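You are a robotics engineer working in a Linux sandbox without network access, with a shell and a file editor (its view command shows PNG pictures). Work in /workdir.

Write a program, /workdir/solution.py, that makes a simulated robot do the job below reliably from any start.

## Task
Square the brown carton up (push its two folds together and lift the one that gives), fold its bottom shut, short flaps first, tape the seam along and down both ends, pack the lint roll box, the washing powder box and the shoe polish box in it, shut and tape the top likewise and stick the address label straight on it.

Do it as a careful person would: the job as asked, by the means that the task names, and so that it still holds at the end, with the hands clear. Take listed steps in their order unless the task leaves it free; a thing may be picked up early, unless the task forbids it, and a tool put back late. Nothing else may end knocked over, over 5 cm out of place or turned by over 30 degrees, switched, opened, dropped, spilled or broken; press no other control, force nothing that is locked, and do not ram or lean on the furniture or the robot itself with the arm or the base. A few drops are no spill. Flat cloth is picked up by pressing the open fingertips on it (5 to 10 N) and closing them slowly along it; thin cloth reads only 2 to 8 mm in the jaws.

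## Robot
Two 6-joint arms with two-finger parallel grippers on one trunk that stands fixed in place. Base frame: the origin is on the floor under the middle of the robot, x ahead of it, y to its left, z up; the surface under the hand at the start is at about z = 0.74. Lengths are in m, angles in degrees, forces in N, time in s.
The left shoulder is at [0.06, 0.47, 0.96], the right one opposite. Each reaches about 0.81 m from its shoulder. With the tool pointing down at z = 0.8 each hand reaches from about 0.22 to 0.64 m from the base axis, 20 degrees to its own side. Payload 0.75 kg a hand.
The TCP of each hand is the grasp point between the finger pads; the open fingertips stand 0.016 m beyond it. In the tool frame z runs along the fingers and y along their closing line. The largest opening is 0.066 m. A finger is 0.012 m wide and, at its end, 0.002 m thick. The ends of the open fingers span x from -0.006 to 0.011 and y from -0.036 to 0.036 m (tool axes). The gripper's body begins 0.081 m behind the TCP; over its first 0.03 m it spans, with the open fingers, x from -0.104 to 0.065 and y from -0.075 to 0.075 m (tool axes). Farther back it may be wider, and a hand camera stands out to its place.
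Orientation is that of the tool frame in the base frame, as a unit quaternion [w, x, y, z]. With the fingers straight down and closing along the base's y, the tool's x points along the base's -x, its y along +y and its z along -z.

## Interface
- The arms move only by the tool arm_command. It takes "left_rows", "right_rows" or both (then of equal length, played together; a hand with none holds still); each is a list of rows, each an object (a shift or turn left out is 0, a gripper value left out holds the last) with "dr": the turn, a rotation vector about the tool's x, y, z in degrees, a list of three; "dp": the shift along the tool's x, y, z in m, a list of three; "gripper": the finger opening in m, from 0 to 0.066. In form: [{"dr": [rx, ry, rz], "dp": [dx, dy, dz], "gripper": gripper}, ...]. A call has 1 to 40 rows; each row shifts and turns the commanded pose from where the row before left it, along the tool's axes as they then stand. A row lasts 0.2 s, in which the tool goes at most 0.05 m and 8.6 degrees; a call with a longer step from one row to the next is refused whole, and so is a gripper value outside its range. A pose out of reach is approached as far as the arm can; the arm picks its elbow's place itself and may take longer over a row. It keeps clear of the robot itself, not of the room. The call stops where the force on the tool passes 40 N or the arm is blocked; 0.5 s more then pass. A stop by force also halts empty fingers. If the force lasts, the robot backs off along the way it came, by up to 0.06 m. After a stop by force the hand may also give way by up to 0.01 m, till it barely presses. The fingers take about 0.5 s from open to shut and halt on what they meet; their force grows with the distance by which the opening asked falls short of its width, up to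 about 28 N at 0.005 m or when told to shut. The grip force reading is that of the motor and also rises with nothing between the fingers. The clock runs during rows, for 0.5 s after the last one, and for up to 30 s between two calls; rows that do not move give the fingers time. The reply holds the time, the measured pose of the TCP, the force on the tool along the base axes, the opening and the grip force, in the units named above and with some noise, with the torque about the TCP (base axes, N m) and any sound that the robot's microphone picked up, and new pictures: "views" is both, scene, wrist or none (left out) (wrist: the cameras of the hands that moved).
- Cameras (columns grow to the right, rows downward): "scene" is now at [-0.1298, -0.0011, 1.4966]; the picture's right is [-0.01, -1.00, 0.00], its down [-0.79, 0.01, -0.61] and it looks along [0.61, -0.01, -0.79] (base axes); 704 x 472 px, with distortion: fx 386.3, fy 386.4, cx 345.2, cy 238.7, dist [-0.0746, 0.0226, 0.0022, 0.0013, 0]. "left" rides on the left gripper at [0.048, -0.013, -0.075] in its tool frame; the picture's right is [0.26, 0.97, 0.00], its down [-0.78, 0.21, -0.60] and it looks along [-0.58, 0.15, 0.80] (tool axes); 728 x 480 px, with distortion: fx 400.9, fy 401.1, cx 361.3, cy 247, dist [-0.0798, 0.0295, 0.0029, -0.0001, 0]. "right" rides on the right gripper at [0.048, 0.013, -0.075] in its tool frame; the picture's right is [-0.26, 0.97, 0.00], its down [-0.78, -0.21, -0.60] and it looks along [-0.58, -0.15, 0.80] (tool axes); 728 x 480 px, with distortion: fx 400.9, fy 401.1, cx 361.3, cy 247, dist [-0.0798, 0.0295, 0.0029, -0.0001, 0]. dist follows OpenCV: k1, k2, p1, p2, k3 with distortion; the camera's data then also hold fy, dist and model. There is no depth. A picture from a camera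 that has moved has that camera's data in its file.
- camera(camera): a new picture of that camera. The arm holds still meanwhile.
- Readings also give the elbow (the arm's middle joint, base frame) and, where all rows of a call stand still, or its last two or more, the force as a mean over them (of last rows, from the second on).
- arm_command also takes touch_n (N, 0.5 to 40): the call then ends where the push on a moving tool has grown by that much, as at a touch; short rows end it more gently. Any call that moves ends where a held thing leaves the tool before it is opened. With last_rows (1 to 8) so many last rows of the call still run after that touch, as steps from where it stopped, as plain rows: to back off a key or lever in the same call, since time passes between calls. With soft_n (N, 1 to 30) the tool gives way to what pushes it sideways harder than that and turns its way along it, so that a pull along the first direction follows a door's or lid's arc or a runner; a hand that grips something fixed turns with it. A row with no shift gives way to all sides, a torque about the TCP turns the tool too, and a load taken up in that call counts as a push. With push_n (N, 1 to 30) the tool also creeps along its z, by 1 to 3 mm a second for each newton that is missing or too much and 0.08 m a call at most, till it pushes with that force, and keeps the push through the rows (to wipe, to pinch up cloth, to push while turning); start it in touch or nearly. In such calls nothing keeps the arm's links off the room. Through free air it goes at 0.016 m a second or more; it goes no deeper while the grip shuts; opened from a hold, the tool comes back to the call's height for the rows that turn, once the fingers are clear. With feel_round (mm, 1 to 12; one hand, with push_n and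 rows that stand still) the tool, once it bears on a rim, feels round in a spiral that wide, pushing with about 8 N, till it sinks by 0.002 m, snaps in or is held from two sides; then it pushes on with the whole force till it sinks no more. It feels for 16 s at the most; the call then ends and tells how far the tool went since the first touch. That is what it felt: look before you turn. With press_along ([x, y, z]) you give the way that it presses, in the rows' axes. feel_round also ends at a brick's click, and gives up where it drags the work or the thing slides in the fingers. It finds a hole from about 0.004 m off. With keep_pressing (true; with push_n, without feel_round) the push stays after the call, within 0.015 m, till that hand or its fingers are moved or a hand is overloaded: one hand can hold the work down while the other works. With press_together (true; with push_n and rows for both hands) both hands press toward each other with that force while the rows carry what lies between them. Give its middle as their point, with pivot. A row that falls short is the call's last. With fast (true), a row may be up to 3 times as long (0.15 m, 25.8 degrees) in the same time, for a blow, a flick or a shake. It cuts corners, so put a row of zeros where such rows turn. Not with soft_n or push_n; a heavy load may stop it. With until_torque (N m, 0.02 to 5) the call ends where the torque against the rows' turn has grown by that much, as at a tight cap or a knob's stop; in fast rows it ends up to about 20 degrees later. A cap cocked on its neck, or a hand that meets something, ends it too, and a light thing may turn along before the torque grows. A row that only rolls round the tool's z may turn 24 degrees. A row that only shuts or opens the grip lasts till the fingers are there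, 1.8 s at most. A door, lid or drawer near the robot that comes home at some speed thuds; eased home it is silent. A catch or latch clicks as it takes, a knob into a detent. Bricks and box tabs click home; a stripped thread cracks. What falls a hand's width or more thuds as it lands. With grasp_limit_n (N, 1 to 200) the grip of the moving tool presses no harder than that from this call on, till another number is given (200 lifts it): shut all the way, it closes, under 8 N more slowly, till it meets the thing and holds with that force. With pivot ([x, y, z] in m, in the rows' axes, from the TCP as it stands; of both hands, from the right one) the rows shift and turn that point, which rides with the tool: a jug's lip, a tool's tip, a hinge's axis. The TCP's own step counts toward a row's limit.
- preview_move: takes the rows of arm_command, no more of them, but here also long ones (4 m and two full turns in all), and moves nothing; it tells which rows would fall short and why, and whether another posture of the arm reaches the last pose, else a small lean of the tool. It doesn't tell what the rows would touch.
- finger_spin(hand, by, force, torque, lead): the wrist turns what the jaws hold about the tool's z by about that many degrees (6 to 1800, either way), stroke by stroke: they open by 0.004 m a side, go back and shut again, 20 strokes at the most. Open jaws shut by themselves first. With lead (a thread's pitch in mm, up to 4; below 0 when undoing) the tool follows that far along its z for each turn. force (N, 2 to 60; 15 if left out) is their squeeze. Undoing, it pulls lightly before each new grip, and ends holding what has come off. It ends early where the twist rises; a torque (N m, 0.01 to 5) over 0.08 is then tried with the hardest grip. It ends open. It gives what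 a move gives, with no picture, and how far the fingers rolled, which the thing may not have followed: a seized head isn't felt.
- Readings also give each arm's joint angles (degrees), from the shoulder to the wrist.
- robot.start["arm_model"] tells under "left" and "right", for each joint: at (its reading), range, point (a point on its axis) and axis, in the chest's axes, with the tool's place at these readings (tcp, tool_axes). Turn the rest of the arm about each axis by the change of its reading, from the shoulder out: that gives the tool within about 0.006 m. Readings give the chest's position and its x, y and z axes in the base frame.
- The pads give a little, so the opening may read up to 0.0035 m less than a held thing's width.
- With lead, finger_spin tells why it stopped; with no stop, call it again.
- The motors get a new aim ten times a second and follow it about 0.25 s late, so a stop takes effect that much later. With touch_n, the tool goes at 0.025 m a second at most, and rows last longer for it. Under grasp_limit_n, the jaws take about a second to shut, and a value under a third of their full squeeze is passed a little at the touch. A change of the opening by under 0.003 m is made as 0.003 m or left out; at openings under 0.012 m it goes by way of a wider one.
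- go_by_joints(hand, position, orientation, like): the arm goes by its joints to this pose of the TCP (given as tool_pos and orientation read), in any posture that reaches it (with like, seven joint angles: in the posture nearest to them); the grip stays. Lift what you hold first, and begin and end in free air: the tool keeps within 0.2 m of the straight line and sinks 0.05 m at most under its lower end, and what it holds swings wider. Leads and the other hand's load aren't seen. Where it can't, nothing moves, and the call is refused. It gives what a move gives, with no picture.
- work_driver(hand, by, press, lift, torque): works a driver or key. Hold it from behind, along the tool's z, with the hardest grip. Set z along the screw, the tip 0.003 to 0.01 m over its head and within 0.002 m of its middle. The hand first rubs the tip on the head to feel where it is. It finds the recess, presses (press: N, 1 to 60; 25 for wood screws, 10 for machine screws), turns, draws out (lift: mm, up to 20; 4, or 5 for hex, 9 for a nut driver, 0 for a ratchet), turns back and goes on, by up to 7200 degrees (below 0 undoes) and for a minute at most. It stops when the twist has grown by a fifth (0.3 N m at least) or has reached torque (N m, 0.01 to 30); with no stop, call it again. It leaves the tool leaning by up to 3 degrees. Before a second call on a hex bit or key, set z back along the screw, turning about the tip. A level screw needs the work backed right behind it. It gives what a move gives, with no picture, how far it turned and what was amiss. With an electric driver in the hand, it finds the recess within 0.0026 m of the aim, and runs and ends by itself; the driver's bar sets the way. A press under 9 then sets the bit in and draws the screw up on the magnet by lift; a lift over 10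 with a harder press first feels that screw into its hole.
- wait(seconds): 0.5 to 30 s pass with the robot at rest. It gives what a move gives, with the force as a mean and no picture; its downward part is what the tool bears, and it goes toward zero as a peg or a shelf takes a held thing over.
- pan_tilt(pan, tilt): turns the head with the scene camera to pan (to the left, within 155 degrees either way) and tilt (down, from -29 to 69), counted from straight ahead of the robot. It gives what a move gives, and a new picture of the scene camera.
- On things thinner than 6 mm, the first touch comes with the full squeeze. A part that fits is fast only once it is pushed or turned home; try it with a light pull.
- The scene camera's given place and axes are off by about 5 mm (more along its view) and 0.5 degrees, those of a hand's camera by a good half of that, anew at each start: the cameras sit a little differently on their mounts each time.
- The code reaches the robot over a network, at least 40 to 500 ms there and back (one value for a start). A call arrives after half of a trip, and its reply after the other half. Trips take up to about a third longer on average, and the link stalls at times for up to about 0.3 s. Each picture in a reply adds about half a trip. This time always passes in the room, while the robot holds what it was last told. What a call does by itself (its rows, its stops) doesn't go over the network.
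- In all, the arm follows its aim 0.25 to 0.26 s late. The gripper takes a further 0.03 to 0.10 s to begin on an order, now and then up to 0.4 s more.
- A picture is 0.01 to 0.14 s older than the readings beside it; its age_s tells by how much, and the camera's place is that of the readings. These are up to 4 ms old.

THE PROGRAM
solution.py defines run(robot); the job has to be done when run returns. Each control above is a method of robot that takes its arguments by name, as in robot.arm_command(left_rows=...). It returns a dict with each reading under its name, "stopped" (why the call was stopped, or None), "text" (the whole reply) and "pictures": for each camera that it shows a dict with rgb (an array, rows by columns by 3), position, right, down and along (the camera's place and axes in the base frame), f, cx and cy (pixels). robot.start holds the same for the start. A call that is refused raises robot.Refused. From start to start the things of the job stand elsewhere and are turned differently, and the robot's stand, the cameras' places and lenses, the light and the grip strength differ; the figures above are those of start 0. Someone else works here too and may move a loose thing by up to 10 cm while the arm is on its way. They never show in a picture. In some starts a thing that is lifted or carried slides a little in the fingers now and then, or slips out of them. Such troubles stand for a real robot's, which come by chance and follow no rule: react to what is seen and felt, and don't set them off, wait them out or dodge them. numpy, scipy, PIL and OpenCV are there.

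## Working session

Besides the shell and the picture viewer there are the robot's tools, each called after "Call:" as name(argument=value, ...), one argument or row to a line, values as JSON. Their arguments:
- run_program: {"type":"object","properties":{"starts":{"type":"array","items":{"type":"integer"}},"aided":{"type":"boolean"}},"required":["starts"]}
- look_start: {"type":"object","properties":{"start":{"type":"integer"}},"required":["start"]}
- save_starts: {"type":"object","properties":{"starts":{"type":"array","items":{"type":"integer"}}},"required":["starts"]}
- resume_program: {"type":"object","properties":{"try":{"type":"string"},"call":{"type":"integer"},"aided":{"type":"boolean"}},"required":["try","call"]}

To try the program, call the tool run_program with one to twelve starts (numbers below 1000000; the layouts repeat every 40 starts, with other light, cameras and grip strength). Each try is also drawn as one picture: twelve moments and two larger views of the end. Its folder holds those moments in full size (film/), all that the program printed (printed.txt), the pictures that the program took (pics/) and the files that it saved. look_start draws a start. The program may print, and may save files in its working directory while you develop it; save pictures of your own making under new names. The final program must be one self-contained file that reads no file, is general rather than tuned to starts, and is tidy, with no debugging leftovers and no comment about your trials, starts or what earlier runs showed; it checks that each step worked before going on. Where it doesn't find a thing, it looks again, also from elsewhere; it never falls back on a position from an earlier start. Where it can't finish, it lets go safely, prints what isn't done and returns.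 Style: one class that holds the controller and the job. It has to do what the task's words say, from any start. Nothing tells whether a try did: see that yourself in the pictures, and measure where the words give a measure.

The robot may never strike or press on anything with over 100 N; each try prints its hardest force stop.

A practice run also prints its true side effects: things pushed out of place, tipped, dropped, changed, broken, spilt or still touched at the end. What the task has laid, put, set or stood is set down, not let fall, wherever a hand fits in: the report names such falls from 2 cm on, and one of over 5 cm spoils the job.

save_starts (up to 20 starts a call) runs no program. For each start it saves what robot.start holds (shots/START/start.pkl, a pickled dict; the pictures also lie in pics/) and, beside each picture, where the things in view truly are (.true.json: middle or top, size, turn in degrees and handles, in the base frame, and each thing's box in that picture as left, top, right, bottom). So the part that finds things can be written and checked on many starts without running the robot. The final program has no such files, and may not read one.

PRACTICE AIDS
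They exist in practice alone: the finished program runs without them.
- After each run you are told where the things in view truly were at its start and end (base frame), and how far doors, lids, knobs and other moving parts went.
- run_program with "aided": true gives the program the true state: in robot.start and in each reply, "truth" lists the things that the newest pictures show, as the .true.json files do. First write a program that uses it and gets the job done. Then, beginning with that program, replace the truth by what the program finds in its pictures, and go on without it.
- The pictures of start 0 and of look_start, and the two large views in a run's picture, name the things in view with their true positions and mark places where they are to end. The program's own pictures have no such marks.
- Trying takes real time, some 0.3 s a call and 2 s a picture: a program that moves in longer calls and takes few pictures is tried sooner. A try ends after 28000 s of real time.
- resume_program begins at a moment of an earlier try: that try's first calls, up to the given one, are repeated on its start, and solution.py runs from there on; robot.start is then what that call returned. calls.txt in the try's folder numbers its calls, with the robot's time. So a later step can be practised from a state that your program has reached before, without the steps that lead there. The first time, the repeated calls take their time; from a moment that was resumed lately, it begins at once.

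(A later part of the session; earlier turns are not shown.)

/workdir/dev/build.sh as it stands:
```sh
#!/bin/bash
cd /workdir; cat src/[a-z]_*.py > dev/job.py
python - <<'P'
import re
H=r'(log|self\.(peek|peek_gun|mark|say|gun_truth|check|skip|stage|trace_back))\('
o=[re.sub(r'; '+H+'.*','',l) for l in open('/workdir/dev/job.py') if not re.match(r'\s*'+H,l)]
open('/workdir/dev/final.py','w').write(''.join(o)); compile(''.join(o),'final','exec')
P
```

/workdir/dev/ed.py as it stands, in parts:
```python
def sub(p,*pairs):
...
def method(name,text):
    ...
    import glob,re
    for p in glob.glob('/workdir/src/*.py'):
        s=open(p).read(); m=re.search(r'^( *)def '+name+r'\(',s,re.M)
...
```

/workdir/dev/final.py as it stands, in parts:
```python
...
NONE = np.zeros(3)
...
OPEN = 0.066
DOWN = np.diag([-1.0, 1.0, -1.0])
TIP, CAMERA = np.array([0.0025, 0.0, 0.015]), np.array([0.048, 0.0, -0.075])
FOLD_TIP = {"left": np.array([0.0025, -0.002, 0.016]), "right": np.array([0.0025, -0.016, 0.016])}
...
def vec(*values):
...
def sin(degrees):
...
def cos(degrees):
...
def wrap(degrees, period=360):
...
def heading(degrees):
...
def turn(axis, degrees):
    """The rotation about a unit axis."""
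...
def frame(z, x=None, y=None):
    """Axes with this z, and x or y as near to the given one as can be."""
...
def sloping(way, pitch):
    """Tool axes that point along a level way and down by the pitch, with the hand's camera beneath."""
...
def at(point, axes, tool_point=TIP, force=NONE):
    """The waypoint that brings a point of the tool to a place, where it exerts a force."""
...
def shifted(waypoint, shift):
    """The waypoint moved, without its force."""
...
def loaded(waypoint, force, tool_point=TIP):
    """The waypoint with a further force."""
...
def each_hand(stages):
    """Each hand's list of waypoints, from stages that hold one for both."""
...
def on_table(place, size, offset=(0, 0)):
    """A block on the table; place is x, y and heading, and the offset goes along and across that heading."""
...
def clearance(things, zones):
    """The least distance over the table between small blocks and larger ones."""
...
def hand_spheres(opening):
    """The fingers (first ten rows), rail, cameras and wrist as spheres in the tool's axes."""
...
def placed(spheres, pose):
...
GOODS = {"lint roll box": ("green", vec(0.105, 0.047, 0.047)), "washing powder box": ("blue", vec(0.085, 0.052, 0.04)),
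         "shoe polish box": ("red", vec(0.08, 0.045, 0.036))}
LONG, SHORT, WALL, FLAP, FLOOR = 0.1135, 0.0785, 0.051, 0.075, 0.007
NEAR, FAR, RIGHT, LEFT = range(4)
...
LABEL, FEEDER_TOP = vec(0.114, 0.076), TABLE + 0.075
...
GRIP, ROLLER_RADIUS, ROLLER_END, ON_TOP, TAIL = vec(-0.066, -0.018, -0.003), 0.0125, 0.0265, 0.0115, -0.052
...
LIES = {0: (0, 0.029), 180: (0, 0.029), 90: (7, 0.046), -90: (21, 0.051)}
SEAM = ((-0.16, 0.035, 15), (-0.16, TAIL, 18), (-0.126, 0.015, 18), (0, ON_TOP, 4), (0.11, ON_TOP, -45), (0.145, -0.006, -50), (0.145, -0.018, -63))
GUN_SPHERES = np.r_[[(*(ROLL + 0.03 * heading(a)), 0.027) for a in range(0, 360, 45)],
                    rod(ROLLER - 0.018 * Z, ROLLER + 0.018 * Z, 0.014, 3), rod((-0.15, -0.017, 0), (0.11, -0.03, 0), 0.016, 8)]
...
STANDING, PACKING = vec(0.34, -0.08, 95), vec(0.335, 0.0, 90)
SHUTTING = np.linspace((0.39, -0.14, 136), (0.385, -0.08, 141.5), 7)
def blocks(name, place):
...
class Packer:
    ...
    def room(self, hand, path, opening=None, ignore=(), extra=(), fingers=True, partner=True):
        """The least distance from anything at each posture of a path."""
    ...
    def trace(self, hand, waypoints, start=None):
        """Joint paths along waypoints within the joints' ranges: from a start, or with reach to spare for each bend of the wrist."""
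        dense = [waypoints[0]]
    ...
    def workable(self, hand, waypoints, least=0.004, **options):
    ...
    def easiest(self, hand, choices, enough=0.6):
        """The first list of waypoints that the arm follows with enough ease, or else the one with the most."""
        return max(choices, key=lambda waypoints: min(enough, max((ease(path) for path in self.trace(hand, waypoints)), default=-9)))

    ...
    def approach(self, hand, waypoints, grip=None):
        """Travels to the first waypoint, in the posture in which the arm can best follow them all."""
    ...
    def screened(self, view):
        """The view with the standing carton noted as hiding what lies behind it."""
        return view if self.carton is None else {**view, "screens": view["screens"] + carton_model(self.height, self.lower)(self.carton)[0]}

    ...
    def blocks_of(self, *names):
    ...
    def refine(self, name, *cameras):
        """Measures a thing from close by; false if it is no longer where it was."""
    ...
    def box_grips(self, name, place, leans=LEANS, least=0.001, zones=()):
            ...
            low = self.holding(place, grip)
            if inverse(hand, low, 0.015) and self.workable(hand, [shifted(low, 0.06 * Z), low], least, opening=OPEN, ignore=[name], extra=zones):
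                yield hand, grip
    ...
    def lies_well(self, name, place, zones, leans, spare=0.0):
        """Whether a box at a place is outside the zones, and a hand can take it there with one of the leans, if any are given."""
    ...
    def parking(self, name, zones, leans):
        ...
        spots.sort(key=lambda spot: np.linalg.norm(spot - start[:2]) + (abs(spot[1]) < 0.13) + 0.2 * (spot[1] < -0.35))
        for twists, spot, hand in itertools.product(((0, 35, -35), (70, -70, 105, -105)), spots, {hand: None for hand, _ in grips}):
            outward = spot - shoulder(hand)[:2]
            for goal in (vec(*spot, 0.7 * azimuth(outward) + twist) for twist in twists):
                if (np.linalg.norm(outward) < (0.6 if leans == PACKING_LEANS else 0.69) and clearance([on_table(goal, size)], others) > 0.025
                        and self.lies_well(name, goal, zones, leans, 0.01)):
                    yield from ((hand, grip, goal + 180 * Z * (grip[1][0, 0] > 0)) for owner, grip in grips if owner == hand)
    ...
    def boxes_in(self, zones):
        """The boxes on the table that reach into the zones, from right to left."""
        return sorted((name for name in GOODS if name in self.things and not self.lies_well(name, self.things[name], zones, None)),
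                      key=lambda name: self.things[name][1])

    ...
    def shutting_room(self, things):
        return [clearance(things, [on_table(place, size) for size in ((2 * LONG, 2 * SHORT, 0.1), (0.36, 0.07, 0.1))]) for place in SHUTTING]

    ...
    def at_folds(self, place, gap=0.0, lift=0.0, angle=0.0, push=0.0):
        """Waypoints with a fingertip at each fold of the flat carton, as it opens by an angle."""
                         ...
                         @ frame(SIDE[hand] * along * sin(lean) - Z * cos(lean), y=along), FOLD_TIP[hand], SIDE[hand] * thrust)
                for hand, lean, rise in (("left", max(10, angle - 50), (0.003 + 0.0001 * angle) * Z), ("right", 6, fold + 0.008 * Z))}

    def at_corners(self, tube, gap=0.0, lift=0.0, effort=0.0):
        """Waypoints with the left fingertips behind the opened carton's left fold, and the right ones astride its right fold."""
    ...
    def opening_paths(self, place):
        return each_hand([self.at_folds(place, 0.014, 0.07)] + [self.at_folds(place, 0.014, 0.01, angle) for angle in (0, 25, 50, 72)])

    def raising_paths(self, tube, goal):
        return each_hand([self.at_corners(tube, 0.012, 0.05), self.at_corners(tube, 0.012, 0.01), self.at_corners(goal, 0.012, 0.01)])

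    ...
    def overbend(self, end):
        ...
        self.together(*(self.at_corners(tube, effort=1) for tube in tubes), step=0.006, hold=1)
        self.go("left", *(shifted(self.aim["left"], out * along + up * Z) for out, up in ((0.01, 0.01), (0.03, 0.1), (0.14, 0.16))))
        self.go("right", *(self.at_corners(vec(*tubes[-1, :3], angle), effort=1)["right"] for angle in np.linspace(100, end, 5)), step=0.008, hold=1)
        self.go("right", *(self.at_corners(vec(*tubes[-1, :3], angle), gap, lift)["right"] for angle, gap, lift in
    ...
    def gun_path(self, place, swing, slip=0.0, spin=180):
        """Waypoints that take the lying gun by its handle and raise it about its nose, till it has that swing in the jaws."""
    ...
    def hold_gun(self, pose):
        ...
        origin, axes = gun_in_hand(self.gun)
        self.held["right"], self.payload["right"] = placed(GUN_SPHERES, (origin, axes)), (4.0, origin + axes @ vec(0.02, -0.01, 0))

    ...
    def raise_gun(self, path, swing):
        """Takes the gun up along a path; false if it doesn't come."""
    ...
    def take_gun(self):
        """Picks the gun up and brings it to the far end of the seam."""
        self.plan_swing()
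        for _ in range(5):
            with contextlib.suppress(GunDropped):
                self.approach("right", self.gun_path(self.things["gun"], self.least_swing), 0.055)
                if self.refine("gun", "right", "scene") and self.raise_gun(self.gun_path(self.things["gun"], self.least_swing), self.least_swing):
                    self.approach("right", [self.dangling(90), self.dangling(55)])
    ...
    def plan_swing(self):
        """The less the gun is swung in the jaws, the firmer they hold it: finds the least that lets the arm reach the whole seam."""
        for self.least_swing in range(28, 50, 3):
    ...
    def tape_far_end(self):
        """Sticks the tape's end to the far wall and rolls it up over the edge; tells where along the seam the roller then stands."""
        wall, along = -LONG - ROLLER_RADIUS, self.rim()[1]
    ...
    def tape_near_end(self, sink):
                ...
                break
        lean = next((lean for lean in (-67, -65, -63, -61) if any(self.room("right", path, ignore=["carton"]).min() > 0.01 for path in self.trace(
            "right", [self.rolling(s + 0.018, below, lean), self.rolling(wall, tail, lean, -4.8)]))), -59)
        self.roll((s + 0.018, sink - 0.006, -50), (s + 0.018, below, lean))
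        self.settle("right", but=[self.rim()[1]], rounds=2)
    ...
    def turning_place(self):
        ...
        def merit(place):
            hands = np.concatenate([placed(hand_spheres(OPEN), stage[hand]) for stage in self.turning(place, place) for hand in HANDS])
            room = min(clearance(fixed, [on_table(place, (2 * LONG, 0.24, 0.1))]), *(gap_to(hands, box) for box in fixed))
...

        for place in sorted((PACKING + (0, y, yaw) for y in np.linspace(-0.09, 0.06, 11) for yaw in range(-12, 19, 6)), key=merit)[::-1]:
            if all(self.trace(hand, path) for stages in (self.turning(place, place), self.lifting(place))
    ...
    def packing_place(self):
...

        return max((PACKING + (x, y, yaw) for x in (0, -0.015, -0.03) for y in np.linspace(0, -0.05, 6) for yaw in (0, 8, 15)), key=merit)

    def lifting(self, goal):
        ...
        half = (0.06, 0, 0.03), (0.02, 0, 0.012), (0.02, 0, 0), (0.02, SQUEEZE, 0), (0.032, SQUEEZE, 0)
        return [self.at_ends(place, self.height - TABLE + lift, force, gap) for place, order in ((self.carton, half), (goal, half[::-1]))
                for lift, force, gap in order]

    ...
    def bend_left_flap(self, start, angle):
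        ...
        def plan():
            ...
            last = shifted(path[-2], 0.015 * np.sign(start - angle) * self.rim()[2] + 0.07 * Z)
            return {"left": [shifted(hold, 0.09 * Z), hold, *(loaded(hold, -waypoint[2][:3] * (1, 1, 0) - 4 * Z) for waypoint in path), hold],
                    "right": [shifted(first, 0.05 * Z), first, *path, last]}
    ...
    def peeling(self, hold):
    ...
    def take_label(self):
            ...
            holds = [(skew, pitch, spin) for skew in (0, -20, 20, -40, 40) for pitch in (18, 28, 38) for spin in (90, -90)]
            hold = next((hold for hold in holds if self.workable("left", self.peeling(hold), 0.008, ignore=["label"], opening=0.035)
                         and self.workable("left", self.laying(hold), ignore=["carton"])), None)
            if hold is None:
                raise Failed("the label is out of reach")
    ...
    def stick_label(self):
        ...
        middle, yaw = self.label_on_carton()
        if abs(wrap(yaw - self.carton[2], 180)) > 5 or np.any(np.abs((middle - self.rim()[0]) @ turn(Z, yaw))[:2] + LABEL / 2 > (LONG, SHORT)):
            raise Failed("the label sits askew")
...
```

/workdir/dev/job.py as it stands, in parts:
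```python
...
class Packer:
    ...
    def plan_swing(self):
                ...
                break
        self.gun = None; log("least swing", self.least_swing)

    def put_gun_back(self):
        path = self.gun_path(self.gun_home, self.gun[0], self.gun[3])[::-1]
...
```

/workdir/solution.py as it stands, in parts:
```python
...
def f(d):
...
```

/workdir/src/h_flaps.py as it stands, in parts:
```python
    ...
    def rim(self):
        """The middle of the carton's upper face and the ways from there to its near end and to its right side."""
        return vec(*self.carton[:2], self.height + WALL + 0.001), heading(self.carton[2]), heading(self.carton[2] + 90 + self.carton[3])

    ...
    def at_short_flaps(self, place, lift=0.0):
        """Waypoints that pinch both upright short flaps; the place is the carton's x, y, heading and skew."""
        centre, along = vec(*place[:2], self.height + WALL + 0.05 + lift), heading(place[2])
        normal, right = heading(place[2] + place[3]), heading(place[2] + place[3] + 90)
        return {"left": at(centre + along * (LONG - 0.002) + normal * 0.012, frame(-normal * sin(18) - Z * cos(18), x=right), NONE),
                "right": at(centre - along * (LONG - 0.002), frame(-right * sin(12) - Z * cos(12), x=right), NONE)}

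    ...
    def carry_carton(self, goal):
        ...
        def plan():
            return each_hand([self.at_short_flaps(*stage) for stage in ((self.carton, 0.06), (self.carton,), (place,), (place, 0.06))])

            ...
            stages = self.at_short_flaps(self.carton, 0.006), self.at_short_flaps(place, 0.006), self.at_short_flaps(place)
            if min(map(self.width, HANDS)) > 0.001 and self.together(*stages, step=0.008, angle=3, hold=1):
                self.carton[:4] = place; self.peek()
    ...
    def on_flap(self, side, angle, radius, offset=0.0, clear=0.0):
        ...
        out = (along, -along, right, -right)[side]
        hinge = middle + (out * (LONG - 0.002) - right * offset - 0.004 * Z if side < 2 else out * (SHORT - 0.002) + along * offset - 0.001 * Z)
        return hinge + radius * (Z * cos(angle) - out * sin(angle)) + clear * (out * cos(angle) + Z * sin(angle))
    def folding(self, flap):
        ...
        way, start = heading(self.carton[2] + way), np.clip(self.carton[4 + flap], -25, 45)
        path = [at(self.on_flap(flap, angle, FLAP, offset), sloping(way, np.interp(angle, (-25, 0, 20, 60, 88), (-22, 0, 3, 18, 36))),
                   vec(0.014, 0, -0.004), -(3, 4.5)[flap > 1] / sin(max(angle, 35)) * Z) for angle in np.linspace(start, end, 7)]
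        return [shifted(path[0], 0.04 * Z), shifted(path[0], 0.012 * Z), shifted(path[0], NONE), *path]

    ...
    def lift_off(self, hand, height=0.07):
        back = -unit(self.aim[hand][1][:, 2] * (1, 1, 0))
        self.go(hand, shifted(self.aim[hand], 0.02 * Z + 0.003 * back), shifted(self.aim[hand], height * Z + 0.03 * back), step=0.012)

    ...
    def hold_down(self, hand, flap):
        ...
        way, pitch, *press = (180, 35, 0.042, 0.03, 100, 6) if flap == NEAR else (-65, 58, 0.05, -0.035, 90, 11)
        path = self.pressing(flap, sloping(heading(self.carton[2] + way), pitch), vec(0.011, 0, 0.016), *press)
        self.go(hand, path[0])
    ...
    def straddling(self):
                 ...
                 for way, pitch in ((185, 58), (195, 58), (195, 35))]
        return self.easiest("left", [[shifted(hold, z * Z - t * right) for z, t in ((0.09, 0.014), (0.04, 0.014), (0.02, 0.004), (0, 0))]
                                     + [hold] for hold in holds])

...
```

```bash
cd /workdir && cp dev/final.py tmp/before_wrap.py && python - <<'E'
import sys,re,glob; sys.path.insert(0,'dev')
from ed import *
def brk(p,before,after,indent):
    """break the line between two snippets"""
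    sub(p,before+' '+after,before+'\n'+' '*indent+after)
brk('c_','(0, ON_TOP, 4),','(0.11, ON_TOP, -45)',8)
sub('d_','"""Joint paths along waypoints within the joints\' ranges: from a start, or with reach to spare for each bend of the wrist."""',
 '"""The joint paths that follow waypoints: from a start, or with reach to spare for each bend of the wrist."""')
brk('d_','return max(choices,','key=lambda waypoints',19)
sub('e_','''        return view if self.carton is None else {**view,''','''        if self.carton is None:
            return view
        return {**view,''')
brk('f_','[shifted(low, 0.06 * Z), low], least,','opening=OPEN',59)
sub('f_','''        for twists, spot, hand in itertools.product(((0, 35, -35), (70, -70, 105, -105)), spots, {hand: None for hand, _ in grips}):''',
'''        hands = dict.fromkeys(hand for hand, _ in grips)
        for twists, spot, hand in itertools.product(((0, 35, -35), (70, -70, 105, -105)), spots, hands):''',
'''else 0.69) and clearance([on_table(goal, size)], others) > 0.025
                        and self.lies_well''','''else 0.69)
                        and clearance([on_table(goal, size)], others) > 0.025 and self.lies_well''',
'''        return sorted((name for name in GOODS if name in self.things and not self.lies_well(name, self.things[name], zones, None)),
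                      key=lambda name: self.things[name][1])''','''        inside = [name for name in GOODS if name in self.things and not self.lies_well(name, self.things[name], zones, None)]
        return sorted(inside, key=lambda name: self.things[name][1])''')
brk('g_','(0.36, 0.07, 0.1))])','for place in SHUTTING]',16)
brk('g_','(0.003 + 0.0001 * angle) * Z),','("right", 6',41)
brk('g_','each_hand([self.at_folds(place, 0.014, 0.07)]','+ [self.at_folds',25)
brk('g_','self.at_corners(tube, 0.012, 0.01),','self.at_corners(goal, 0.012, 0.01)',26)
brk('g_','out * along + up * Z)','for out, up in',26)
brk('g_','for angle in np.linspace(100, end, 5)),','step=0.008',16)
sub('h_','''        return vec(*self.carton[:2], self.height + WALL + 0.001), heading(self.carton[2]), heading(self.carton[2] + 90 + self.carton[3])''',
'''        x, y, yaw, skew = self.carton[:4]
        return vec(x, y, self.height + WALL + 0.001), heading(yaw), heading(yaw + 90 + skew)''',
'''        return {"left": at(centre + along * (LONG - 0.002) + normal * 0.012, frame(-normal * sin(18) - Z * cos(18), x=right), NONE),
                "right": at(centre - along * (LONG - 0.002), frame''','''        return {"left": at(centre + end + normal * 0.012, frame(-normal * sin(18) - Z * cos(18), x=right), NONE),
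                "right": at(centre - end, frame''',
'''        centre, along = vec(*place[:2], self.height + WALL + 0.05 + lift), heading(place[2])
''','''        centre, end = vec(*place[:2], self.height + WALL + 0.05 + lift), heading(place[2]) * (LONG - 0.002)
''',
'''        hinge = middle + (out * (LONG - 0.002) - right * offset - 0.004 * Z if side < 2 else out''','''        hinge = middle + (out * (LONG - 0.002) - right * offset - 0.004 * Z if side in (NEAR, FAR) else
                          out''',
'''FLAP, offset), sloping(way, np.interp(angle, (-25, 0, 20, 60, 88), (-22, 0, 3, 18, 36))),
''','''FLAP, offset),
                   sloping(way, np.interp(angle, (-25, 0, 20, 60, 88), (-22, 0, 3, 18, 36))),
''',
'''        return self.easiest("left", [[shifted(hold, z * Z - t * right) for z, t in ((0.09, 0.014), (0.04, 0.014), (0.02, 0.004), (0, 0))]
                                     + [hold] for hold in holds])''','''        way_down = (0.09, 0.014), (0.04, 0.014), (0.02, 0.004), (0, 0)
        return self.easiest("left", [[shifted(hold, z * Z - t * right) for z, t in way_down] + [hold] for hold in holds])''')
brk('h_','each_hand([self.at_short_flaps(*stage)','for stage in',30)
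brk('h_','shifted(self.aim[hand], 0.02 * Z + 0.003 * back),','shifted(self.aim[hand], height',16)
sub('i_','''        self.held["right"], self.payload["right"] = placed(GUN_SPHERES, (origin, axes)), (4.0, origin + axes @ vec(0.02, -0.01, 0))''',
'''        self.held["right"] = placed(GUN_SPHERES, (origin, axes))
        self.payload["right"] = 4.0, origin + axes @ vec(0.02, -0.01, 0)''',
'''                if self.refine("gun", "right", "scene") and self.raise_gun(self.gun_path(self.things["gun"], self.least_swing), self.least_swing):''',
'''                if self.refine("gun", "right", "scene") and self.raise_gun(self.gun_path(self.things["gun"], swing), swing):''',
'''self.approach("right", self.gun_path(self.things["gun"], self.least_swing), 0.055)''','''self.approach("right", self.gun_path(self.things["gun"], swing), 0.055)''',
'''        self.plan_swing()
''','''        swing = self.plan_swing()
''','''        self.gun = None; log("least swing", self.least_swing)
''','''        self.gun = None; log("least swing", self.least_swing)
        return self.least_swing
''',
'''"""The less the gun is swung in the jaws, the firmer they hold it: finds the least that lets the arm reach the whole seam."""''',
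'''"""The least swing of the gun in the jaws that lets the arm reach the whole seam; with less they hold it firmer."""''',
'''"""Sticks the tape's end to the far wall and rolls it up over the edge; tells where along the seam the roller then stands."""''',
'''"""Sticks the tape's end to the far wall and rolls it over the edge; tells where on the seam the roller then stands."""''',
'''        lean = next((lean for lean in (-67, -65, -63, -61) if any(self.room("right", path, ignore=["carton"]).min() > 0.01 for path in self.trace(
            "right", [self.rolling(s + 0.018, below, lean), self.rolling(wall, tail, lean, -4.8)]))), -59)
''','''        for lean in range(-67, -58, 2):
            paths = self.trace("right", [self.rolling(s + 0.018, below, lean), self.rolling(wall, tail, lean, -4.8)])
            if any(self.room("right", path, ignore=["carton"]).min() > 0.01 for path in paths):
                break
''')
brk('j_','placed(hand_spheres(OPEN), stage[hand])','for stage in self.turning',36)
sub('j_','''        for place in sorted((PACKING + (0, y, yaw) for y in np.linspace(-0.09, 0.06, 11) for yaw in range(-12, 19, 6)), key=merit)[::-1]:''',
'''        places = [PACKING + (0, y, yaw) for y in np.linspace(-0.09, 0.06, 11) for yaw in range(-12, 19, 6)]
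        for place in sorted(places, key=merit)[::-1]:''',
'''        return max((PACKING + (x, y, yaw) for x in (0, -0.015, -0.03) for y in np.linspace(0, -0.05, 6) for yaw in (0, 8, 15)), key=merit)''',
'''        places = [PACKING + (x, y, yaw) for x in (0, -0.015, -0.03) for y in np.linspace(0, -0.05, 6) for yaw in (0, 8, 15)]
        return max(places, key=merit)''',
'''force, gap) for place, order in ((self.carton, half), (goal, half[::-1]))
                for lift''','''force, gap)
                for place, order in ((self.carton, half), (goal, half[::-1])) for lift''',
'''            return {"left": [shifted(hold, 0.09 * Z), hold, *(loaded(hold, -waypoint[2][:3] * (1, 1, 0) - 4 * Z) for waypoint in path), hold],''',
'''            backing = [loaded(hold, -waypoint[2][:3] * (1, 1, 0) - 4 * Z) for waypoint in path]
            return {"left": [shifted(hold, 0.09 * Z), hold, *backing, hold],''')
sub('k_','''            hold = next((hold for hold in holds if self.workable("left", self.peeling(hold), 0.008, ignore=["label"], opening=0.035)
''','''            hold = next((hold for hold in holds
                         if self.workable("left", self.peeling(hold), 0.008, ignore=["label"], opening=0.035)
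''','''        if abs(wrap(yaw - self.carton[2], 180)) > 5 or np.any(np.abs((middle - self.rim()[0]) @ turn(Z, yaw))[:2] + LABEL / 2 > (LONG, SHORT)):''',
'''        reach = np.abs((middle - self.rim()[0]) @ turn(Z, yaw))[:2] + LABEL / 2
        if abs(wrap(yaw - self.carton[2], 180)) > 5 or np.any(reach > (LONG, SHORT)):''')
for p in glob.glob('src/*.py'):
    s=open(p).read(); open(p,'w').write(s.replace('vec(0.011, 0, 0.016)','TIP_EDGE'))
sub('a_','TIP, CAMERA = np.array([0.0025, 0.0, 0.015]), np.array([0.048, 0.0, -0.075])','TIP, TIP_EDGE, CAMERA = np.array([[0.0025, 0.0, 0.015], [0.011, 0.0, 0.016], [0.048, 0.0, -0.075]])')
E
dev/build.sh; awk 'length>130{print FILENAME":"FNR": "$0}' dev/final.py; grep -n "def plan" -A3 src/h_flaps.py | grep middle; grep -n "ease(\|each_hand\|joint_change" dev/*.py | grep -v "^dev/job\|^dev/final" | cut -c1-150; dev/x.sh "('184_start73',1008)" <<'E'
d.gun_found=d.gun_home+0.036*Y
log(d.gun_found,d.things['gun'],clearance(blocks('gun',d.gun_found-0.01*Y),d.blocks_of('carton')))
d.things['gun']=d.things['gun']-0.006*Y
d.work()
E
```

```text
dev/off.py:19:    p=max(P,key=lambda p:ease(p)); return round(float(ease(p)),2),round(float(k.room(h,p,**o).min()*1000))
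```

Call:
resume_program(
  try="184_start73",
  call=1008,
  aided=true,
)

```text
start 73: the program ran to its end; ended at 1942 s after 31 calls; force stops 0; side effects: none; picture: runs/186_start73/film.png
truly, at the start (base frame, m): lint roll box middle [0.343, 0.286, 0.763], turned -127.0 degrees; brown carton inside top [0.276, 0.096, 0.818], turned -86.0 degrees; washing powder box middle [0.532, 0.054, 0.76], turned 56.0 degrees; shoe polish box middle [0.566, 0.193, 0.758], turned -140.0 degrees; address label middle [0.504, 0.33, 0.815], turned -65.0 degrees; brown carton back wall middle [0.332, -0.05, 0.751], turned to 178.0 degrees (shut 90.0, open 0.0); brown carton back bottom flap middle [0.244, -0.057, 0.751], turned to 0.0 degrees (shut 90.0, open 0.0); brown carton front bottom flap middle [0.232, 0.093, 0.742], turned to 0.0 degrees (shut 90.0, open 0.0); brown carton back top flap middle [0.421, -0.043, 0.751], turned to 0.0 degrees (shut 90.0, open 0.0); brown carton left wall middle [0.318, 0.135, 0.748], turned to 2.0 degrees (shut 90.0, open 0.0); brown carton left bottom flap middle [0.233, 0.128, 0.748], turned to 0.0 degrees (shut 90.0, open 0.0); brown carton front top flap middle [0.409, 0.106, 0.742], turned to 0.0 degrees (shut 90.0, open 0.0); brown carton left top flap middle [0.403, 0.141, 0.748], turned to 0.0 degrees (shut 90.0, open 0.0); twin castor middle [0.455, 0.582, 0.784], turned -90.0 degrees; label feeder middle [0.528, 0.341, 0.777], turned -65.0 degrees; twin castor middle [0.535, 0.582, 0.784], turned -90.0 degrees
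truly, at the end (base frame, m): shoe polish box middle [0.41, -0.072, 0.763], turned -39.0 degrees; address label middle [0.397, -0.06, 0.845], turned -128.0 degrees; twin castor middle [0.455, 0.582, 0.784], turned -90.0 degrees; twin castor middle [0.455, 0.659, 0.784], turned -90.0 degrees; twin castor middle [0.535, 0.582, 0.784], turned -90.0 degrees; twin castor middle [0.535, 0.658, 0.784], turned -90.0 degrees; castor block middle [0.495, 0.63, 0.753], turned -90.0 degrees; label feeder middle [0.528, 0.341, 0.777], turned -65.0 degrees; red tape gun middle [0.413, -0.276, 0.769], turned 5.0 degrees
truly, parts that move: brown carton back wall turns from 90 (shut) to 0 (open) degrees: 178 at the start, 45 to 178 on the way, 90.4 at the end; brown carton back bottom flap turns from 90 (shut) to 0 (open) degrees: 0 at the start, -20.8 to 90.3 on the way, 89.8 at the end; brown carton front bottom flap turns from 90 (shut) to 0 (open) degrees: 0 at the start, -0.9 to 90.8 on the way, 89.8 at the end; brown carton back top flap turns from 90 (shut) to 0 (open) degrees: 0 at the start, -1.3 to 90.6 on the way, 90.2 at the end; brown carton left wall turns from 90 (shut) to 0 (open) degrees: 2 at the start, 2 to 135 on the way, 89.6 at the end; brown carton left bottom flap turns from 90 (shut) to 0 (open) degrees: 0 at the start, -13.4 to 100.1 on the way, 89.7 at the end; brown carton front top flap turns from 90 (shut) to 0 (open) degrees: 0 at the start, -82.2 to 90.3 on the way, 90.3 at the end; brown carton left top flap turns from 90 (shut) to 0 (open) degrees: 0 at the start, -14.6 to 97.2 on the way, 89.9 at the end
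```

```bash
cd /workdir && cut -c1-200 runs/186_start73/log.txt; cp dev/final.py solution.py; cp dev/final.py tmp/final_187.py; grep -n "log(\|peek\|mark(\|truth" solution.py
```

```text
[ 0.425 -0.264  5.033] [ 0.416 -0.299  4.892] -0.0001389852922203394
fallen ((array([ 0.415, -0.3  ,  5.074]), 0), np.float64(0.42728616936690494)) ((array([ 0.415, -0.3  ,  4.974]), 0), np.float64(0.42646341008320326)) ((array([ 0.42 , -0.314,  9.465]), 90), np.float6
#1014 T KB=90 KT=90 carton:[0.434, -0.02, 0.792] y-40 t90 fB=89 fT=90 gun:[0.415, -0.302, 0.769] y5 t0 lB=90 lT=90 lw=90 rB=90 rT=98
pinch 0.0218
#1022 T gun sw 105.2 play 0.2 grip [-0.026  0.001  0.001] roller s,t,z [-0.298  0.094 -0.076] lean -46 C [ 0.387 -0.08 ] -39.0 90 w0.0218 N15 F-1.8,0.0 e [1 1 1]
#1025 T gun sw -5.3 play -0.2 grip [-0.035  0.    -0.014] roller s,t,z [-0.324  0.068 -0.09 ] lean -11 C [ 0.387 -0.08 ] -39.0 90 w0.0218 N29 F2.6,-4.6 e [-1  1 -6]
== mark 1026 raised t=1918
#1031 T KB=90 KT=90 carton:[0.435, -0.021, 0.792] y-39 t90 fB=90 fT=90 gun:[0.413, -0.276, 0.769] y5 t0 lB=90 lT=90 lw=90 rB=90 rT=98
fallen ((array([ 0.414, -0.274,  4.965]), 0), np.float64(0.44166180365527496)) ((array([ 0.414, -0.274,  4.813]), 0), np.float64(0.43770127378440987)) ((array([ 0.411, -0.274, 16.196]), -90), np.float
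#1039 T KB=90 KT=90 carton:[0.435, -0.021, 0.792] y-39 t90 fB=90 fT=90 gun:[0.413, -0.276, 0.769] y5 t0 lB=90 lT=90 lw=90 rB=90 rT=98
== mark 1039 STAGE11 t=1941
386:    level = np.log(cv2.GaussianBlur(rgb.astype(np.float32), (0, 0), 0.6) + 6)
```

Call:
run_program(
  starts=[200,207,220,224,236,213],
)

```text
start 200: the program ran to its end; ended at 618 s after 302 calls; force stops 0; side effects: post gun on the floor; picture: runs/187_start200/film.png
truly, at the start (base frame, m): brown carton middle [0.405, 0.005, 0.742], turned -90.0 degrees; lint roll box middle [0.595, 0.079, 0.763], turned 138.0 degrees; brown carton inside top [0.36, 0.005, 0.818], turned -90.0 degrees; washing powder box middle [0.629, -0.098, 0.76], turned 10.0 degrees; shoe polish box middle [0.6, -0.205, 0.758], turned -177.0 degrees; address label middle [0.55, 0.22, 0.815], turned -90.0 degrees; brown carton back wall middle [0.405, -0.145, 0.751], turned to 178.0 degrees (shut 90.0, open 0.0); brown carton back bottom flap middle [0.316, -0.145, 0.751], turned to 0.0 degrees (shut 90.0, open 0.0); brown carton back top flap middle [0.494, -0.145, 0.751], turned to 0.0 degrees (shut 90.0, open 0.0); brown carton left wall middle [0.405, 0.04, 0.748], turned to 2.0 degrees (shut 90.0, open 0.0); brown carton left bottom flap middle [0.32, 0.04, 0.748], turned to 0.0 degrees (shut 90.0, open 0.0); label feeder middle [0.576, 0.22, 0.777], turned -90.0 degrees; brown carton left top flap middle [0.49, 0.04, 0.748], turned to 0.0 degrees (shut 90.0, open 0.0); red tape gun middle [0.444, -0.403, 0.769], turned 5.0 degrees; brown carton front bottom flap middle [0.316, 0.005, 0.742], turned to 0.0 degrees (shut 90.0, open 0.0); brown carton front top flap middle [0.494, 0.005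, 0.742], turned to 0.0 degrees (shut 90.0, open 0.0)
truly, at the end (base frame, m): brown carton middle [0.337, -0.207, 0.866], turned -45.0 degrees; lint roll box middle [0.595, 0.079, 0.763], turned 138.0 degrees; washing powder box middle [0.629, -0.098, 0.76], turned 10.0 degrees; shoe polish box middle [0.6, -0.205, 0.758], turned -177.0 degrees; address label middle [0.55, 0.22, 0.815], turned -90.0 degrees; twin castor middle [0.555, 0.482, 0.784], turned -90.0 degrees; twin castor middle [0.555, 0.558, 0.784], turned -90.0 degrees; brown carton front bottom flap middle [0.358, -0.186, 0.941], turned to 52.0 degrees (shut 90.0, open 0.0); brown carton right bottom flap middle [0.444, -0.206, 0.909], turned to 96.9 degrees (shut 90.0, open 0.0); twin castor middle [0.635, 0.482, 0.784], turned -90.0 degrees; twin castor middle [0.635, 0.558, 0.784], turned -90.0 degrees; castor block middle [0.595, 0.53, 0.753], turned -90.0 degrees; brown carton back bottom flap middle [0.425, -0.121, 0.94], turned to 53.3 degrees (shut 90.0, open 0.0); brown carton front top flap middle [0.338, -0.206, 0.778], turned to 1.8 degrees (shut 90.0, open 0.0)
truly, parts that move: brown carton back wall turns from 90 (shut) to 0 (open) degrees: 178 at the start, 45 to 178 on the way, 90.6 at the end; brown carton back bottom flap turns from 90 (shut) to 0 (open) degrees: 0 at the start, -8 to 90.3 on the way, 53.3 at the end; brown carton back top flap turns from 90 (shut) to 0 (open) degrees: 0 at the start, -0.6 to 4.4 on the way, -0.1 at the end; brown carton left wall turns from 90 (shut) to 0 (open) degrees: 2 at the start, 2 to 135 on the way, 89.4 at the end; brown carton left bottom flap turns from 90 (shut) to 0 (open) degrees: 0 at the start, -12.9 to 101.6 on the way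, 87.5 at the end; brown carton left top flap turns from 90 (shut) to 0 (open) degrees: 0 at the start, 0 to 0 on the way, 0 at the end; brown carton front bottom flap turns from 90 (shut) to 0 (open) degrees: 0 at the start, 0 to 91 on the way, 52 at the end; brown carton front top flap turns from 90 (shut) to 0 (open) degrees: 0 at the start, -2.2 to 2.5 on the way, 1.8 at the end
Stopped: the tape gun is lost. Not done: tape the bottom, turn it over, pack the boxes, fold the top, tape the top, stick the label on, put the tape gun back

start 207: the program ran to its end; ended at 1903 s after 860 calls; force stops 0; side effects: none; picture: runs/187_start207/film.png
truly, at the start (base frame, m): brown carton middle [0.355, -0.045, 0.742], turned -90.0 degrees; lint roll box middle [0.578, -0.03, 0.763], turned -51.0 degrees; brown carton inside top [0.31, -0.045, 0.818], turned -90.0 degrees; washing powder box middle [0.578, -0.162, 0.76], turned -83.0 degrees; shoe polish box middle [0.558, -0.306, 0.758], turned 154.0 degrees; address label middle [0.5, 0.17, 0.815], turned -90.0 degrees; brown carton left wall middle [0.355, -0.01, 0.748], turned to 2.0 degrees (shut 90.0, open 0.0); brown carton left bottom flap middle [0.27, -0.01, 0.748], turned to 0.0 degrees (shut 90.0, open 0.0); brown carton left top flap middle [0.44, -0.01, 0.748], turned to 0.0 degrees (shut 90.0, open 0.0); label feeder middle [0.526, 0.17, 0.777], turned -90.0 degrees; brown carton front bottom flap middle [0.266, -0.045, 0.742], turned to 0.0 degrees (shut 90.0, open 0.0); brown carton front top flap middle [0.444, -0.045, 0.742], turned to 0.0 degrees (shut 90.0, open 0.0); brown carton back wall middle [0.355, -0.195, 0.751], turned to 178.0 degrees (shut 90.0, open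 0.0); brown carton back bottom flap middle [0.266, -0.195, 0.751], turned to 0.0 degrees (shut 90.0, open 0.0); brown carton back top flap middle [0.444, -0.195, 0.751], turned to 0.0 degrees (shut 90.0, open 0.0); red tape gun middle [0.394, -0.453, 0.769], turned 5.0 degrees
truly, at the end (base frame, m): brown carton middle [0.451, -0.096, 0.792], turned -45.0 degrees; address label middle [0.413, -0.129, 0.845], turned -133.0 degrees; twin castor middle [0.505, 0.508, 0.784], turned -90.0 degrees; red tape gun middle [0.382, -0.451, 0.769], turned 7.0 degrees; twin castor middle [0.505, 0.432, 0.784], turned -90.0 degrees; twin castor middle [0.585, 0.508, 0.784], turned -90.0 degrees; twin castor middle [0.585, 0.432, 0.784], turned -90.0 degrees; castor block middle [0.545, 0.48, 0.753], turned -90.0 degrees; brown carton back top flap middle [0.369, -0.178, 0.843], turned to 90.2 degrees (shut 90.0, open 0.0); brown carton back wall middle [0.342, -0.205, 0.792], turned to 90.4 degrees (shut 90.0, open 0.0)
truly, parts that move: brown carton left wall turns from 90 (shut) to 0 (open) degrees: 2 at the start, 2 to 135 on the way, 89.6 at the end; brown carton left bottom flap turns from 90 (shut) to 0 (open) degrees: 0 at the start, -14 to 100.4 on the way, 89.7 at the end; brown carton left top flap turns from 90 (shut) to 0 (open) degrees: 0 at the start, -14.2 to 98.3 on the way, 89.9 at the end; brown carton front bottom flap turns from 90 (shut) to 0 (open) degrees: 0 at the start, 0 to 90.9 on the way, 90 at the end; brown carton front top flap turns from 90 (shut) to 0 (open) degrees: 0 at the start, -85.7 to 90.3 on the way, 90.3 at the end; brown carton back wall turns from 90 (shut) to 0 (open) degrees: 178 at the start, 45 to 178 on the way, 90.4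 at the end; brown carton back bottom flap turns from 90 (shut) to 0 (open) degrees: 0 at the start, -8.5 to 90.3 on the way, 90 at the end; brown carton back top flap turns from 90 (shut) to 0 (open) degrees: 0 at the start, -1.5 to 90.4 on the way, 90.2 at the end

start 220: the program ran to its end; ended at 1937 s after 992 calls; force stops 0; side effects: none; picture: runs/187_start220/film.png
truly, at the start (base frame, m): lint roll box middle [0.622, 0.142, 0.763], turned -4.0 degrees; brown carton inside top [0.3, -0.026, 0.818], turned -85.0 degrees; washing powder box middle [0.581, -0.037, 0.76], turned -114.0 degrees; shoe polish box middle [0.578, -0.193, 0.758], turned -85.0 degrees; address label middle [0.458, 0.213, 0.815], turned -85.0 degrees; label feeder middle [0.484, 0.215, 0.777], turned -85.0 degrees; brown carton back wall middle [0.358, -0.171, 0.751], turned to 178.0 degrees (shut 90.0, open 0.0); brown carton back bottom flap middle [0.27, -0.179, 0.751], turned to 0.0 degrees (shut 90.0, open 0.0); brown carton back top flap middle [0.446, -0.162, 0.751], turned to 0.0 degrees (shut 90.0, open 0.0); brown carton front bottom flap middle [0.256, -0.03, 0.742], turned to 0.0 degrees (shut 90.0, open 0.0); brown carton left wall middle [0.341, 0.014, 0.748], turned to 2.0 degrees (shut 90.0, open 0.0); brown carton left bottom flap middle [0.256, 0.006, 0.748], turned to 0.0 degrees (shut 90.0, open 0.0); brown carton front top flap middle [0.432, -0.013, 0.742], turned to 0.0 degrees (shut 90.0, open 0.0); brown carton left top flap middle [0.425, 0.022, 0.748], turned to 0.0 degrees (shut 90.0, open 0.0); red tape gun middle [0.392, -0.352, 0.769], turned -2.0 degrees; twin castor middle [0.505, 0.482, 0.784], turned -90.0 degrees
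truly, at the end (base frame, m): brown carton middle [0.432, -0.055, 0.792], turned -43.0 degrees; address label middle [0.4, -0.095, 0.845], turned -132.0 degrees; twin castor middle [0.505, 0.482, 0.784], turned -90.0 degrees; twin castor middle [0.505, 0.558, 0.784], turned -90.0 degrees; red tape gun middle [0.385, -0.351, 0.769], turned -2.0 degrees; twin castor middle [0.585, 0.482, 0.784], turned -90.0 degrees; twin castor middle [0.585, 0.558, 0.784], turned -90.0 degrees; castor block middle [0.545, 0.53, 0.753], turned -90.0 degrees
truly, parts that move: brown carton back wall turns from 90 (shut) to 0 (open) degrees: 178 at the start, 45 to 178 on the way, 89.9 at the end; brown carton back bottom flap turns from 90 (shut) to 0 (open) degrees: 0 at the start, -12.5 to 90.4 on the way, 90 at the end; brown carton back top flap turns from 90 (shut) to 0 (open) degrees: 0 at the start, -1.3 to 90.9 on the way, 90.2 at the end; brown carton front bottom flap turns from 90 (shut) to 0 (open) degrees: 0 at the start, -0.9 to 90.7 on the way, 90.1 at the end; brown carton left wall turns from 90 (shut) to 0 (open) degrees: 2 at the start, 2 to 135 on the way, 90.1 at the end; brown carton left bottom flap turns from 90 (shut) to 0 (open) degrees: 0 at the start, -13.8 to 103.6 on the way, 89.8 at the end; brown carton front top flap turns from 90 (shut) to 0 (open) degrees: 0 at the start, -91.2 to 90.3 on the way, 90.3 at the end; brown carton left top flap turns from 90 (shut) to 0 (open) degrees: 0 at the start, -13.9 to 100.1 on the way, 90 at the end

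start 224: the program ran to its end; ended at 2413 s after 1031 calls; force stops 0; side effects: none; picture: runs/187_start224/film.png
truly, at the start (base frame, m): brown carton middle [0.355, 0.055, 0.742], turned -90.0 degrees; lint roll box middle [0.595, 0.089, 0.763], turned -40.0 degrees; brown carton inside top [0.31, 0.055, 0.818], turned -90.0 degrees; washing powder box middle [0.565, -0.069, 0.76], turned -126.0 degrees; shoe polish box middle [0.599, -0.184, 0.758], turned -40.0 degrees; address label middle [0.5, 0.27, 0.815], turned -90.0 degrees; brown carton left wall middle [0.355, 0.09, 0.748], turned to 2.0 degrees (shut 90.0, open 0.0); label feeder middle [0.526, 0.27, 0.777], turned -90.0 degrees; brown carton back wall middle [0.355, -0.095, 0.751], turned to 178.0 degrees (shut 90.0, open 0.0); brown carton back bottom flap middle [0.266, -0.095, 0.751], turned to 0.0 degrees (shut 90.0, open 0.0); brown carton left top flap middle [0.44, 0.09, 0.748], turned to 0.0 degrees (shut 90.0, open 0.0); brown carton left bottom flap middle [0.27, 0.09, 0.748], turned to 0.0 degrees (shut 90.0, open 0.0); brown carton back top flap middle [0.444, -0.095, 0.751], turned to 0.0 degrees (shut 90.0, open 0.0); brown carton front top flap middle [0.444, 0.055, 0.742], turned to 0.0 degrees (shut 90.0, open 0.0); brown carton front bottom flap middle [0.266, 0.055, 0.742], turned to 0.0 degrees (shut 90.0, open 0.0); red tape gun middle [0.394, -0.353, 0.769], turned 5.0 degrees
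truly, at the end (base frame, m): brown carton middle [0.437, -0.059, 0.792], turned -44.0 degrees; address label middle [0.402, -0.098, 0.845], turned -132.0 degrees; twin castor middle [0.505, 0.532, 0.784], turned -90.0 degrees; twin castor middle [0.505, 0.608, 0.784], turned -90.0 degrees; red tape gun middle [0.389, -0.355, 0.769], turned 4.0 degrees; twin castor middle [0.585, 0.532, 0.784], turned -90.0 degrees; twin castor middle [0.585, 0.608, 0.784], turned -90.0 degrees; castor block middle [0.545, 0.58, 0.753], turned -90.0 degrees; label feeder middle [0.526, 0.27, 0.777], turned -90.0 degrees
truly, parts that move: brown carton left wall turns from 90 (shut) to 0 (open) degrees: 2 at the start, 2 to 135 on the way, 89.5 at the end; brown carton back wall turns from 90 (shut) to 0 (open) degrees: 178 at the start, 45 to 178 on the way, 90.5 at the end; brown carton back bottom flap turns from 90 (shut) to 0 (open) degrees: 0 at the start, -8.2 to 90.4 on the way, 90 at the end; brown carton left top flap turns from 90 (shut) to 0 (open) degrees: 0 at the start, -13.8 to 100 on the way, 89.9 at the end; brown carton left bottom flap turns from 90 (shut) to 0 (open) degrees: 0 at the start, -13.8 to 102.3 on the way, 89.7 at the end; brown carton back top flap turns from 90 (shut) to 0 (open) degrees: 0 at the start, -1 to 90.7 on the way, 90.2 at the end; brown carton front top flap turns from 90 (shut) to 0 (open) degrees: 0 at the start, -85.9 to 90.3 on the way, 90.3 at the end; brown carton front bottom flap turns from 90 (shut) to 0 (open) degrees: 0 at the start, -0.8 to 90.9 on the way, 90 at the end

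start 236: the program ran to its end; ended at 1764 s after 845 calls; force stops 0; side effects: none; picture: runs/187_start236/film.png
truly, at the start (base frame, m): brown carton middle [0.405, 0.055, 0.742], turned -90.0 degrees; lint roll box middle [0.446, 0.255, 0.763], turned -129.0 degrees; brown carton inside top [0.36, 0.055, 0.818], turned -90.0 degrees; washing powder box middle [0.642, -0.079, 0.76], turned 123.0 degrees; shoe polish box middle [0.609, -0.174, 0.758], turned -75.0 degrees; address label middle [0.55, 0.27, 0.815], turned -90.0 degrees; brown carton left wall middle [0.405, 0.09, 0.748], turned to 2.0 degrees (shut 90.0, open 0.0); brown carton left bottom flap middle [0.32, 0.09, 0.748], turned to 0.0 degrees (shut 90.0, open 0.0); brown carton front bottom flap middle [0.316, 0.055, 0.742], turned to 0.0 degrees (shut 90.0, open 0.0); brown carton left top flap middle [0.49, 0.09, 0.748], turned to 0.0 degrees (shut 90.0, open 0.0); label feeder middle [0.576, 0.27, 0.777], turned -90.0 degrees; brown carton front top flap middle [0.494, 0.055, 0.742], turned to 0.0 degrees (shut 90.0, open 0.0); brown carton back wall middle [0.405, -0.095, 0.751], turned to 178.0 degrees (shut 90.0, open 0.0); brown carton back bottom flap middle [0.316, -0.095, 0.751], turned to 0.0 degrees (shut 90.0, open 0.0); brown carton back top flap middle [0.494, -0.095, 0.751], turned to 0.0 degrees (shut 90.0, open 0.0); twin castor middle [0.555, 0.532, 0.784], turned -90.0 degrees
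truly, at the end (base frame, m): brown carton middle [0.435, -0.044, 0.792], turned -43.0 degrees; address label middle [0.403, -0.083, 0.845], turned -131.0 degrees; twin castor middle [0.555, 0.532, 0.784], turned -90.0 degrees; twin castor middle [0.555, 0.608, 0.784], turned -90.0 degrees; red tape gun middle [0.434, -0.355, 0.769], turned 3.0 degrees; twin castor middle [0.635, 0.532, 0.784], turned -90.0 degrees; twin castor middle [0.635, 0.608, 0.784], turned -90.0 degrees; castor block middle [0.595, 0.58, 0.753], turned -90.0 degrees
truly, parts that move: brown carton left wall turns from 90 (shut) to 0 (open) degrees: 2 at the start, 2 to 135 on the way, 88.5 at the end; brown carton left bottom flap turns from 90 (shut) to 0 (open) degrees: 0 at the start, -12.9 to 102.9 on the way, 89.8 at the end; brown carton front bottom flap turns from 90 (shut) to 0 (open) degrees: 0 at the start, -0.3 to 90.9 on the way, 90.1 at the end; brown carton left top flap turns from 90 (shut) to 0 (open) degrees: 0 at the start, -12.6 to 104.7 on the way, 90 at the end; brown carton front top flap turns from 90 (shut) to 0 (open) degrees: 0 at the start, -83.1 to 90.3 on the way, 90.3 at the end; brown carton back wall turns from 90 (shut) to 0 (open) degrees: 178 at the start, 45 to 178 on the way, 91.5 at the end; brown carton back bottom flap turns from 90 (shut) to 0 (open) degrees: 0 at the start, -7.9 to 90.3 on the way, 90 at the end; brown carton back top flap turns from 90 (shut) to 0 (open) degrees: 0 at the start, -0.8 to 90.6 on the way, 90.2 at the end

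start 213: the program ran to its end; ended at 1854 s after 917 calls; force stops 0; side effects: none; picture: runs/187_start213/film.png
truly, at the start (base frame, m): brown carton middle [0.359, -0.023, 0.742], turned -100.0 degrees; lint roll box middle [0.593, 0.09, 0.763], turned -173.0 degrees; brown carton inside top [0.315, -0.015, 0.818], turned -100.0 degrees; washing powder box middle [0.559, -0.048, 0.76], turned -112.0 degrees; shoe polish box middle [0.521, -0.241, 0.758], turned 17.0 degrees; address label middle [0.481, 0.233, 0.815], turned -77.0 degrees; label feeder middle [0.506, 0.239, 0.777], turned -77.0 degrees; brown carton left wall middle [0.365, 0.012, 0.748], turned to 2.0 degrees (shut 90.0, open 0.0); brown carton left bottom flap middle [0.281, 0.027, 0.748], turned to 0.0 degrees (shut 90.0, open 0.0); brown carton left top flap middle [0.449, -0.003, 0.748], turned to 0.0 degrees (shut 90.0, open 0.0); brown carton back bottom flap middle [0.245, -0.155, 0.751], turned to 0.0 degrees (shut 90.0, open 0.0); brown carton front bottom flap middle [0.271, -0.007, 0.742], turned to 0.0 degrees (shut 90.0, open 0.0); brown carton back wall middle [0.332, -0.17, 0.751], turned to 178.0 degrees (shut 90.0, open 0.0); brown carton front top flap middle [0.446, -0.038, 0.742], turned to 0.0 degrees (shut 90.0, open 0.0); brown carton back top flap middle [0.42, -0.186, 0.751], turned to 0.0 degrees (shut 90.0, open 0.0); twin castor middle [0.505, 0.483, 0.784], turned -90.0 degrees
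truly, at the end (base frame, m): address label middle [0.405, -0.122, 0.845], turned -134.0 degrees; twin castor middle [0.505, 0.559, 0.784], turned -90.0 degrees; twin castor middle [0.505, 0.483, 0.784], turned -90.0 degrees; red tape gun middle [0.355, -0.414, 0.769], turned 3.0 degrees; twin castor middle [0.585, 0.483, 0.784], turned -90.0 degrees; twin castor middle [0.585, 0.559, 0.784], turned -90.0 degrees; castor block middle [0.545, 0.53, 0.753], turned -90.0 degrees; brown carton back top flap middle [0.367, -0.171, 0.843], turned to 90.2 degrees (shut 90.0, open 0.0); brown carton back wall middle [0.339, -0.197, 0.792], turned to 91.9 degrees (shut 90.0, open 0.0)
truly, parts that move: brown carton left wall turns from 90 (shut) to 0 (open) degrees: 2 at the start, 2 to 135 on the way, 88.1 at the end; brown carton left bottom flap turns from 90 (shut) to 0 (open) degrees: 0 at the start, -14.4 to 94.9 on the way, 89.7 at the end; brown carton left top flap turns from 90 (shut) to 0 (open) degrees: 0 at the start, -13.9 to 100 on the way, 90 at the end; brown carton back bottom flap turns from 90 (shut) to 0 (open) degrees: 0 at the start, -24.6 to 90.3 on the way, 90.1 at the end; brown carton front bottom flap turns from 90 (shut) to 0 (open) degrees: 0 at the start, -0.8 to 90.5 on the way, 89.9 at the end; brown carton back wall turns from 90 (shut) to 0 (open) degrees: 178 at the start, 45 to 178 on the way, 91.9 at the end; brown carton front top flap turns from 90 (shut) to 0 (open) degrees: 0 at the start, -88.6 to 90.3 on the way, 90.3 at the end; brown carton back top flap turns from 90 (shut) to 0 (open) degrees: 0 at the start, -1.5 to 90.6 on the way, 90.2 at the end
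```

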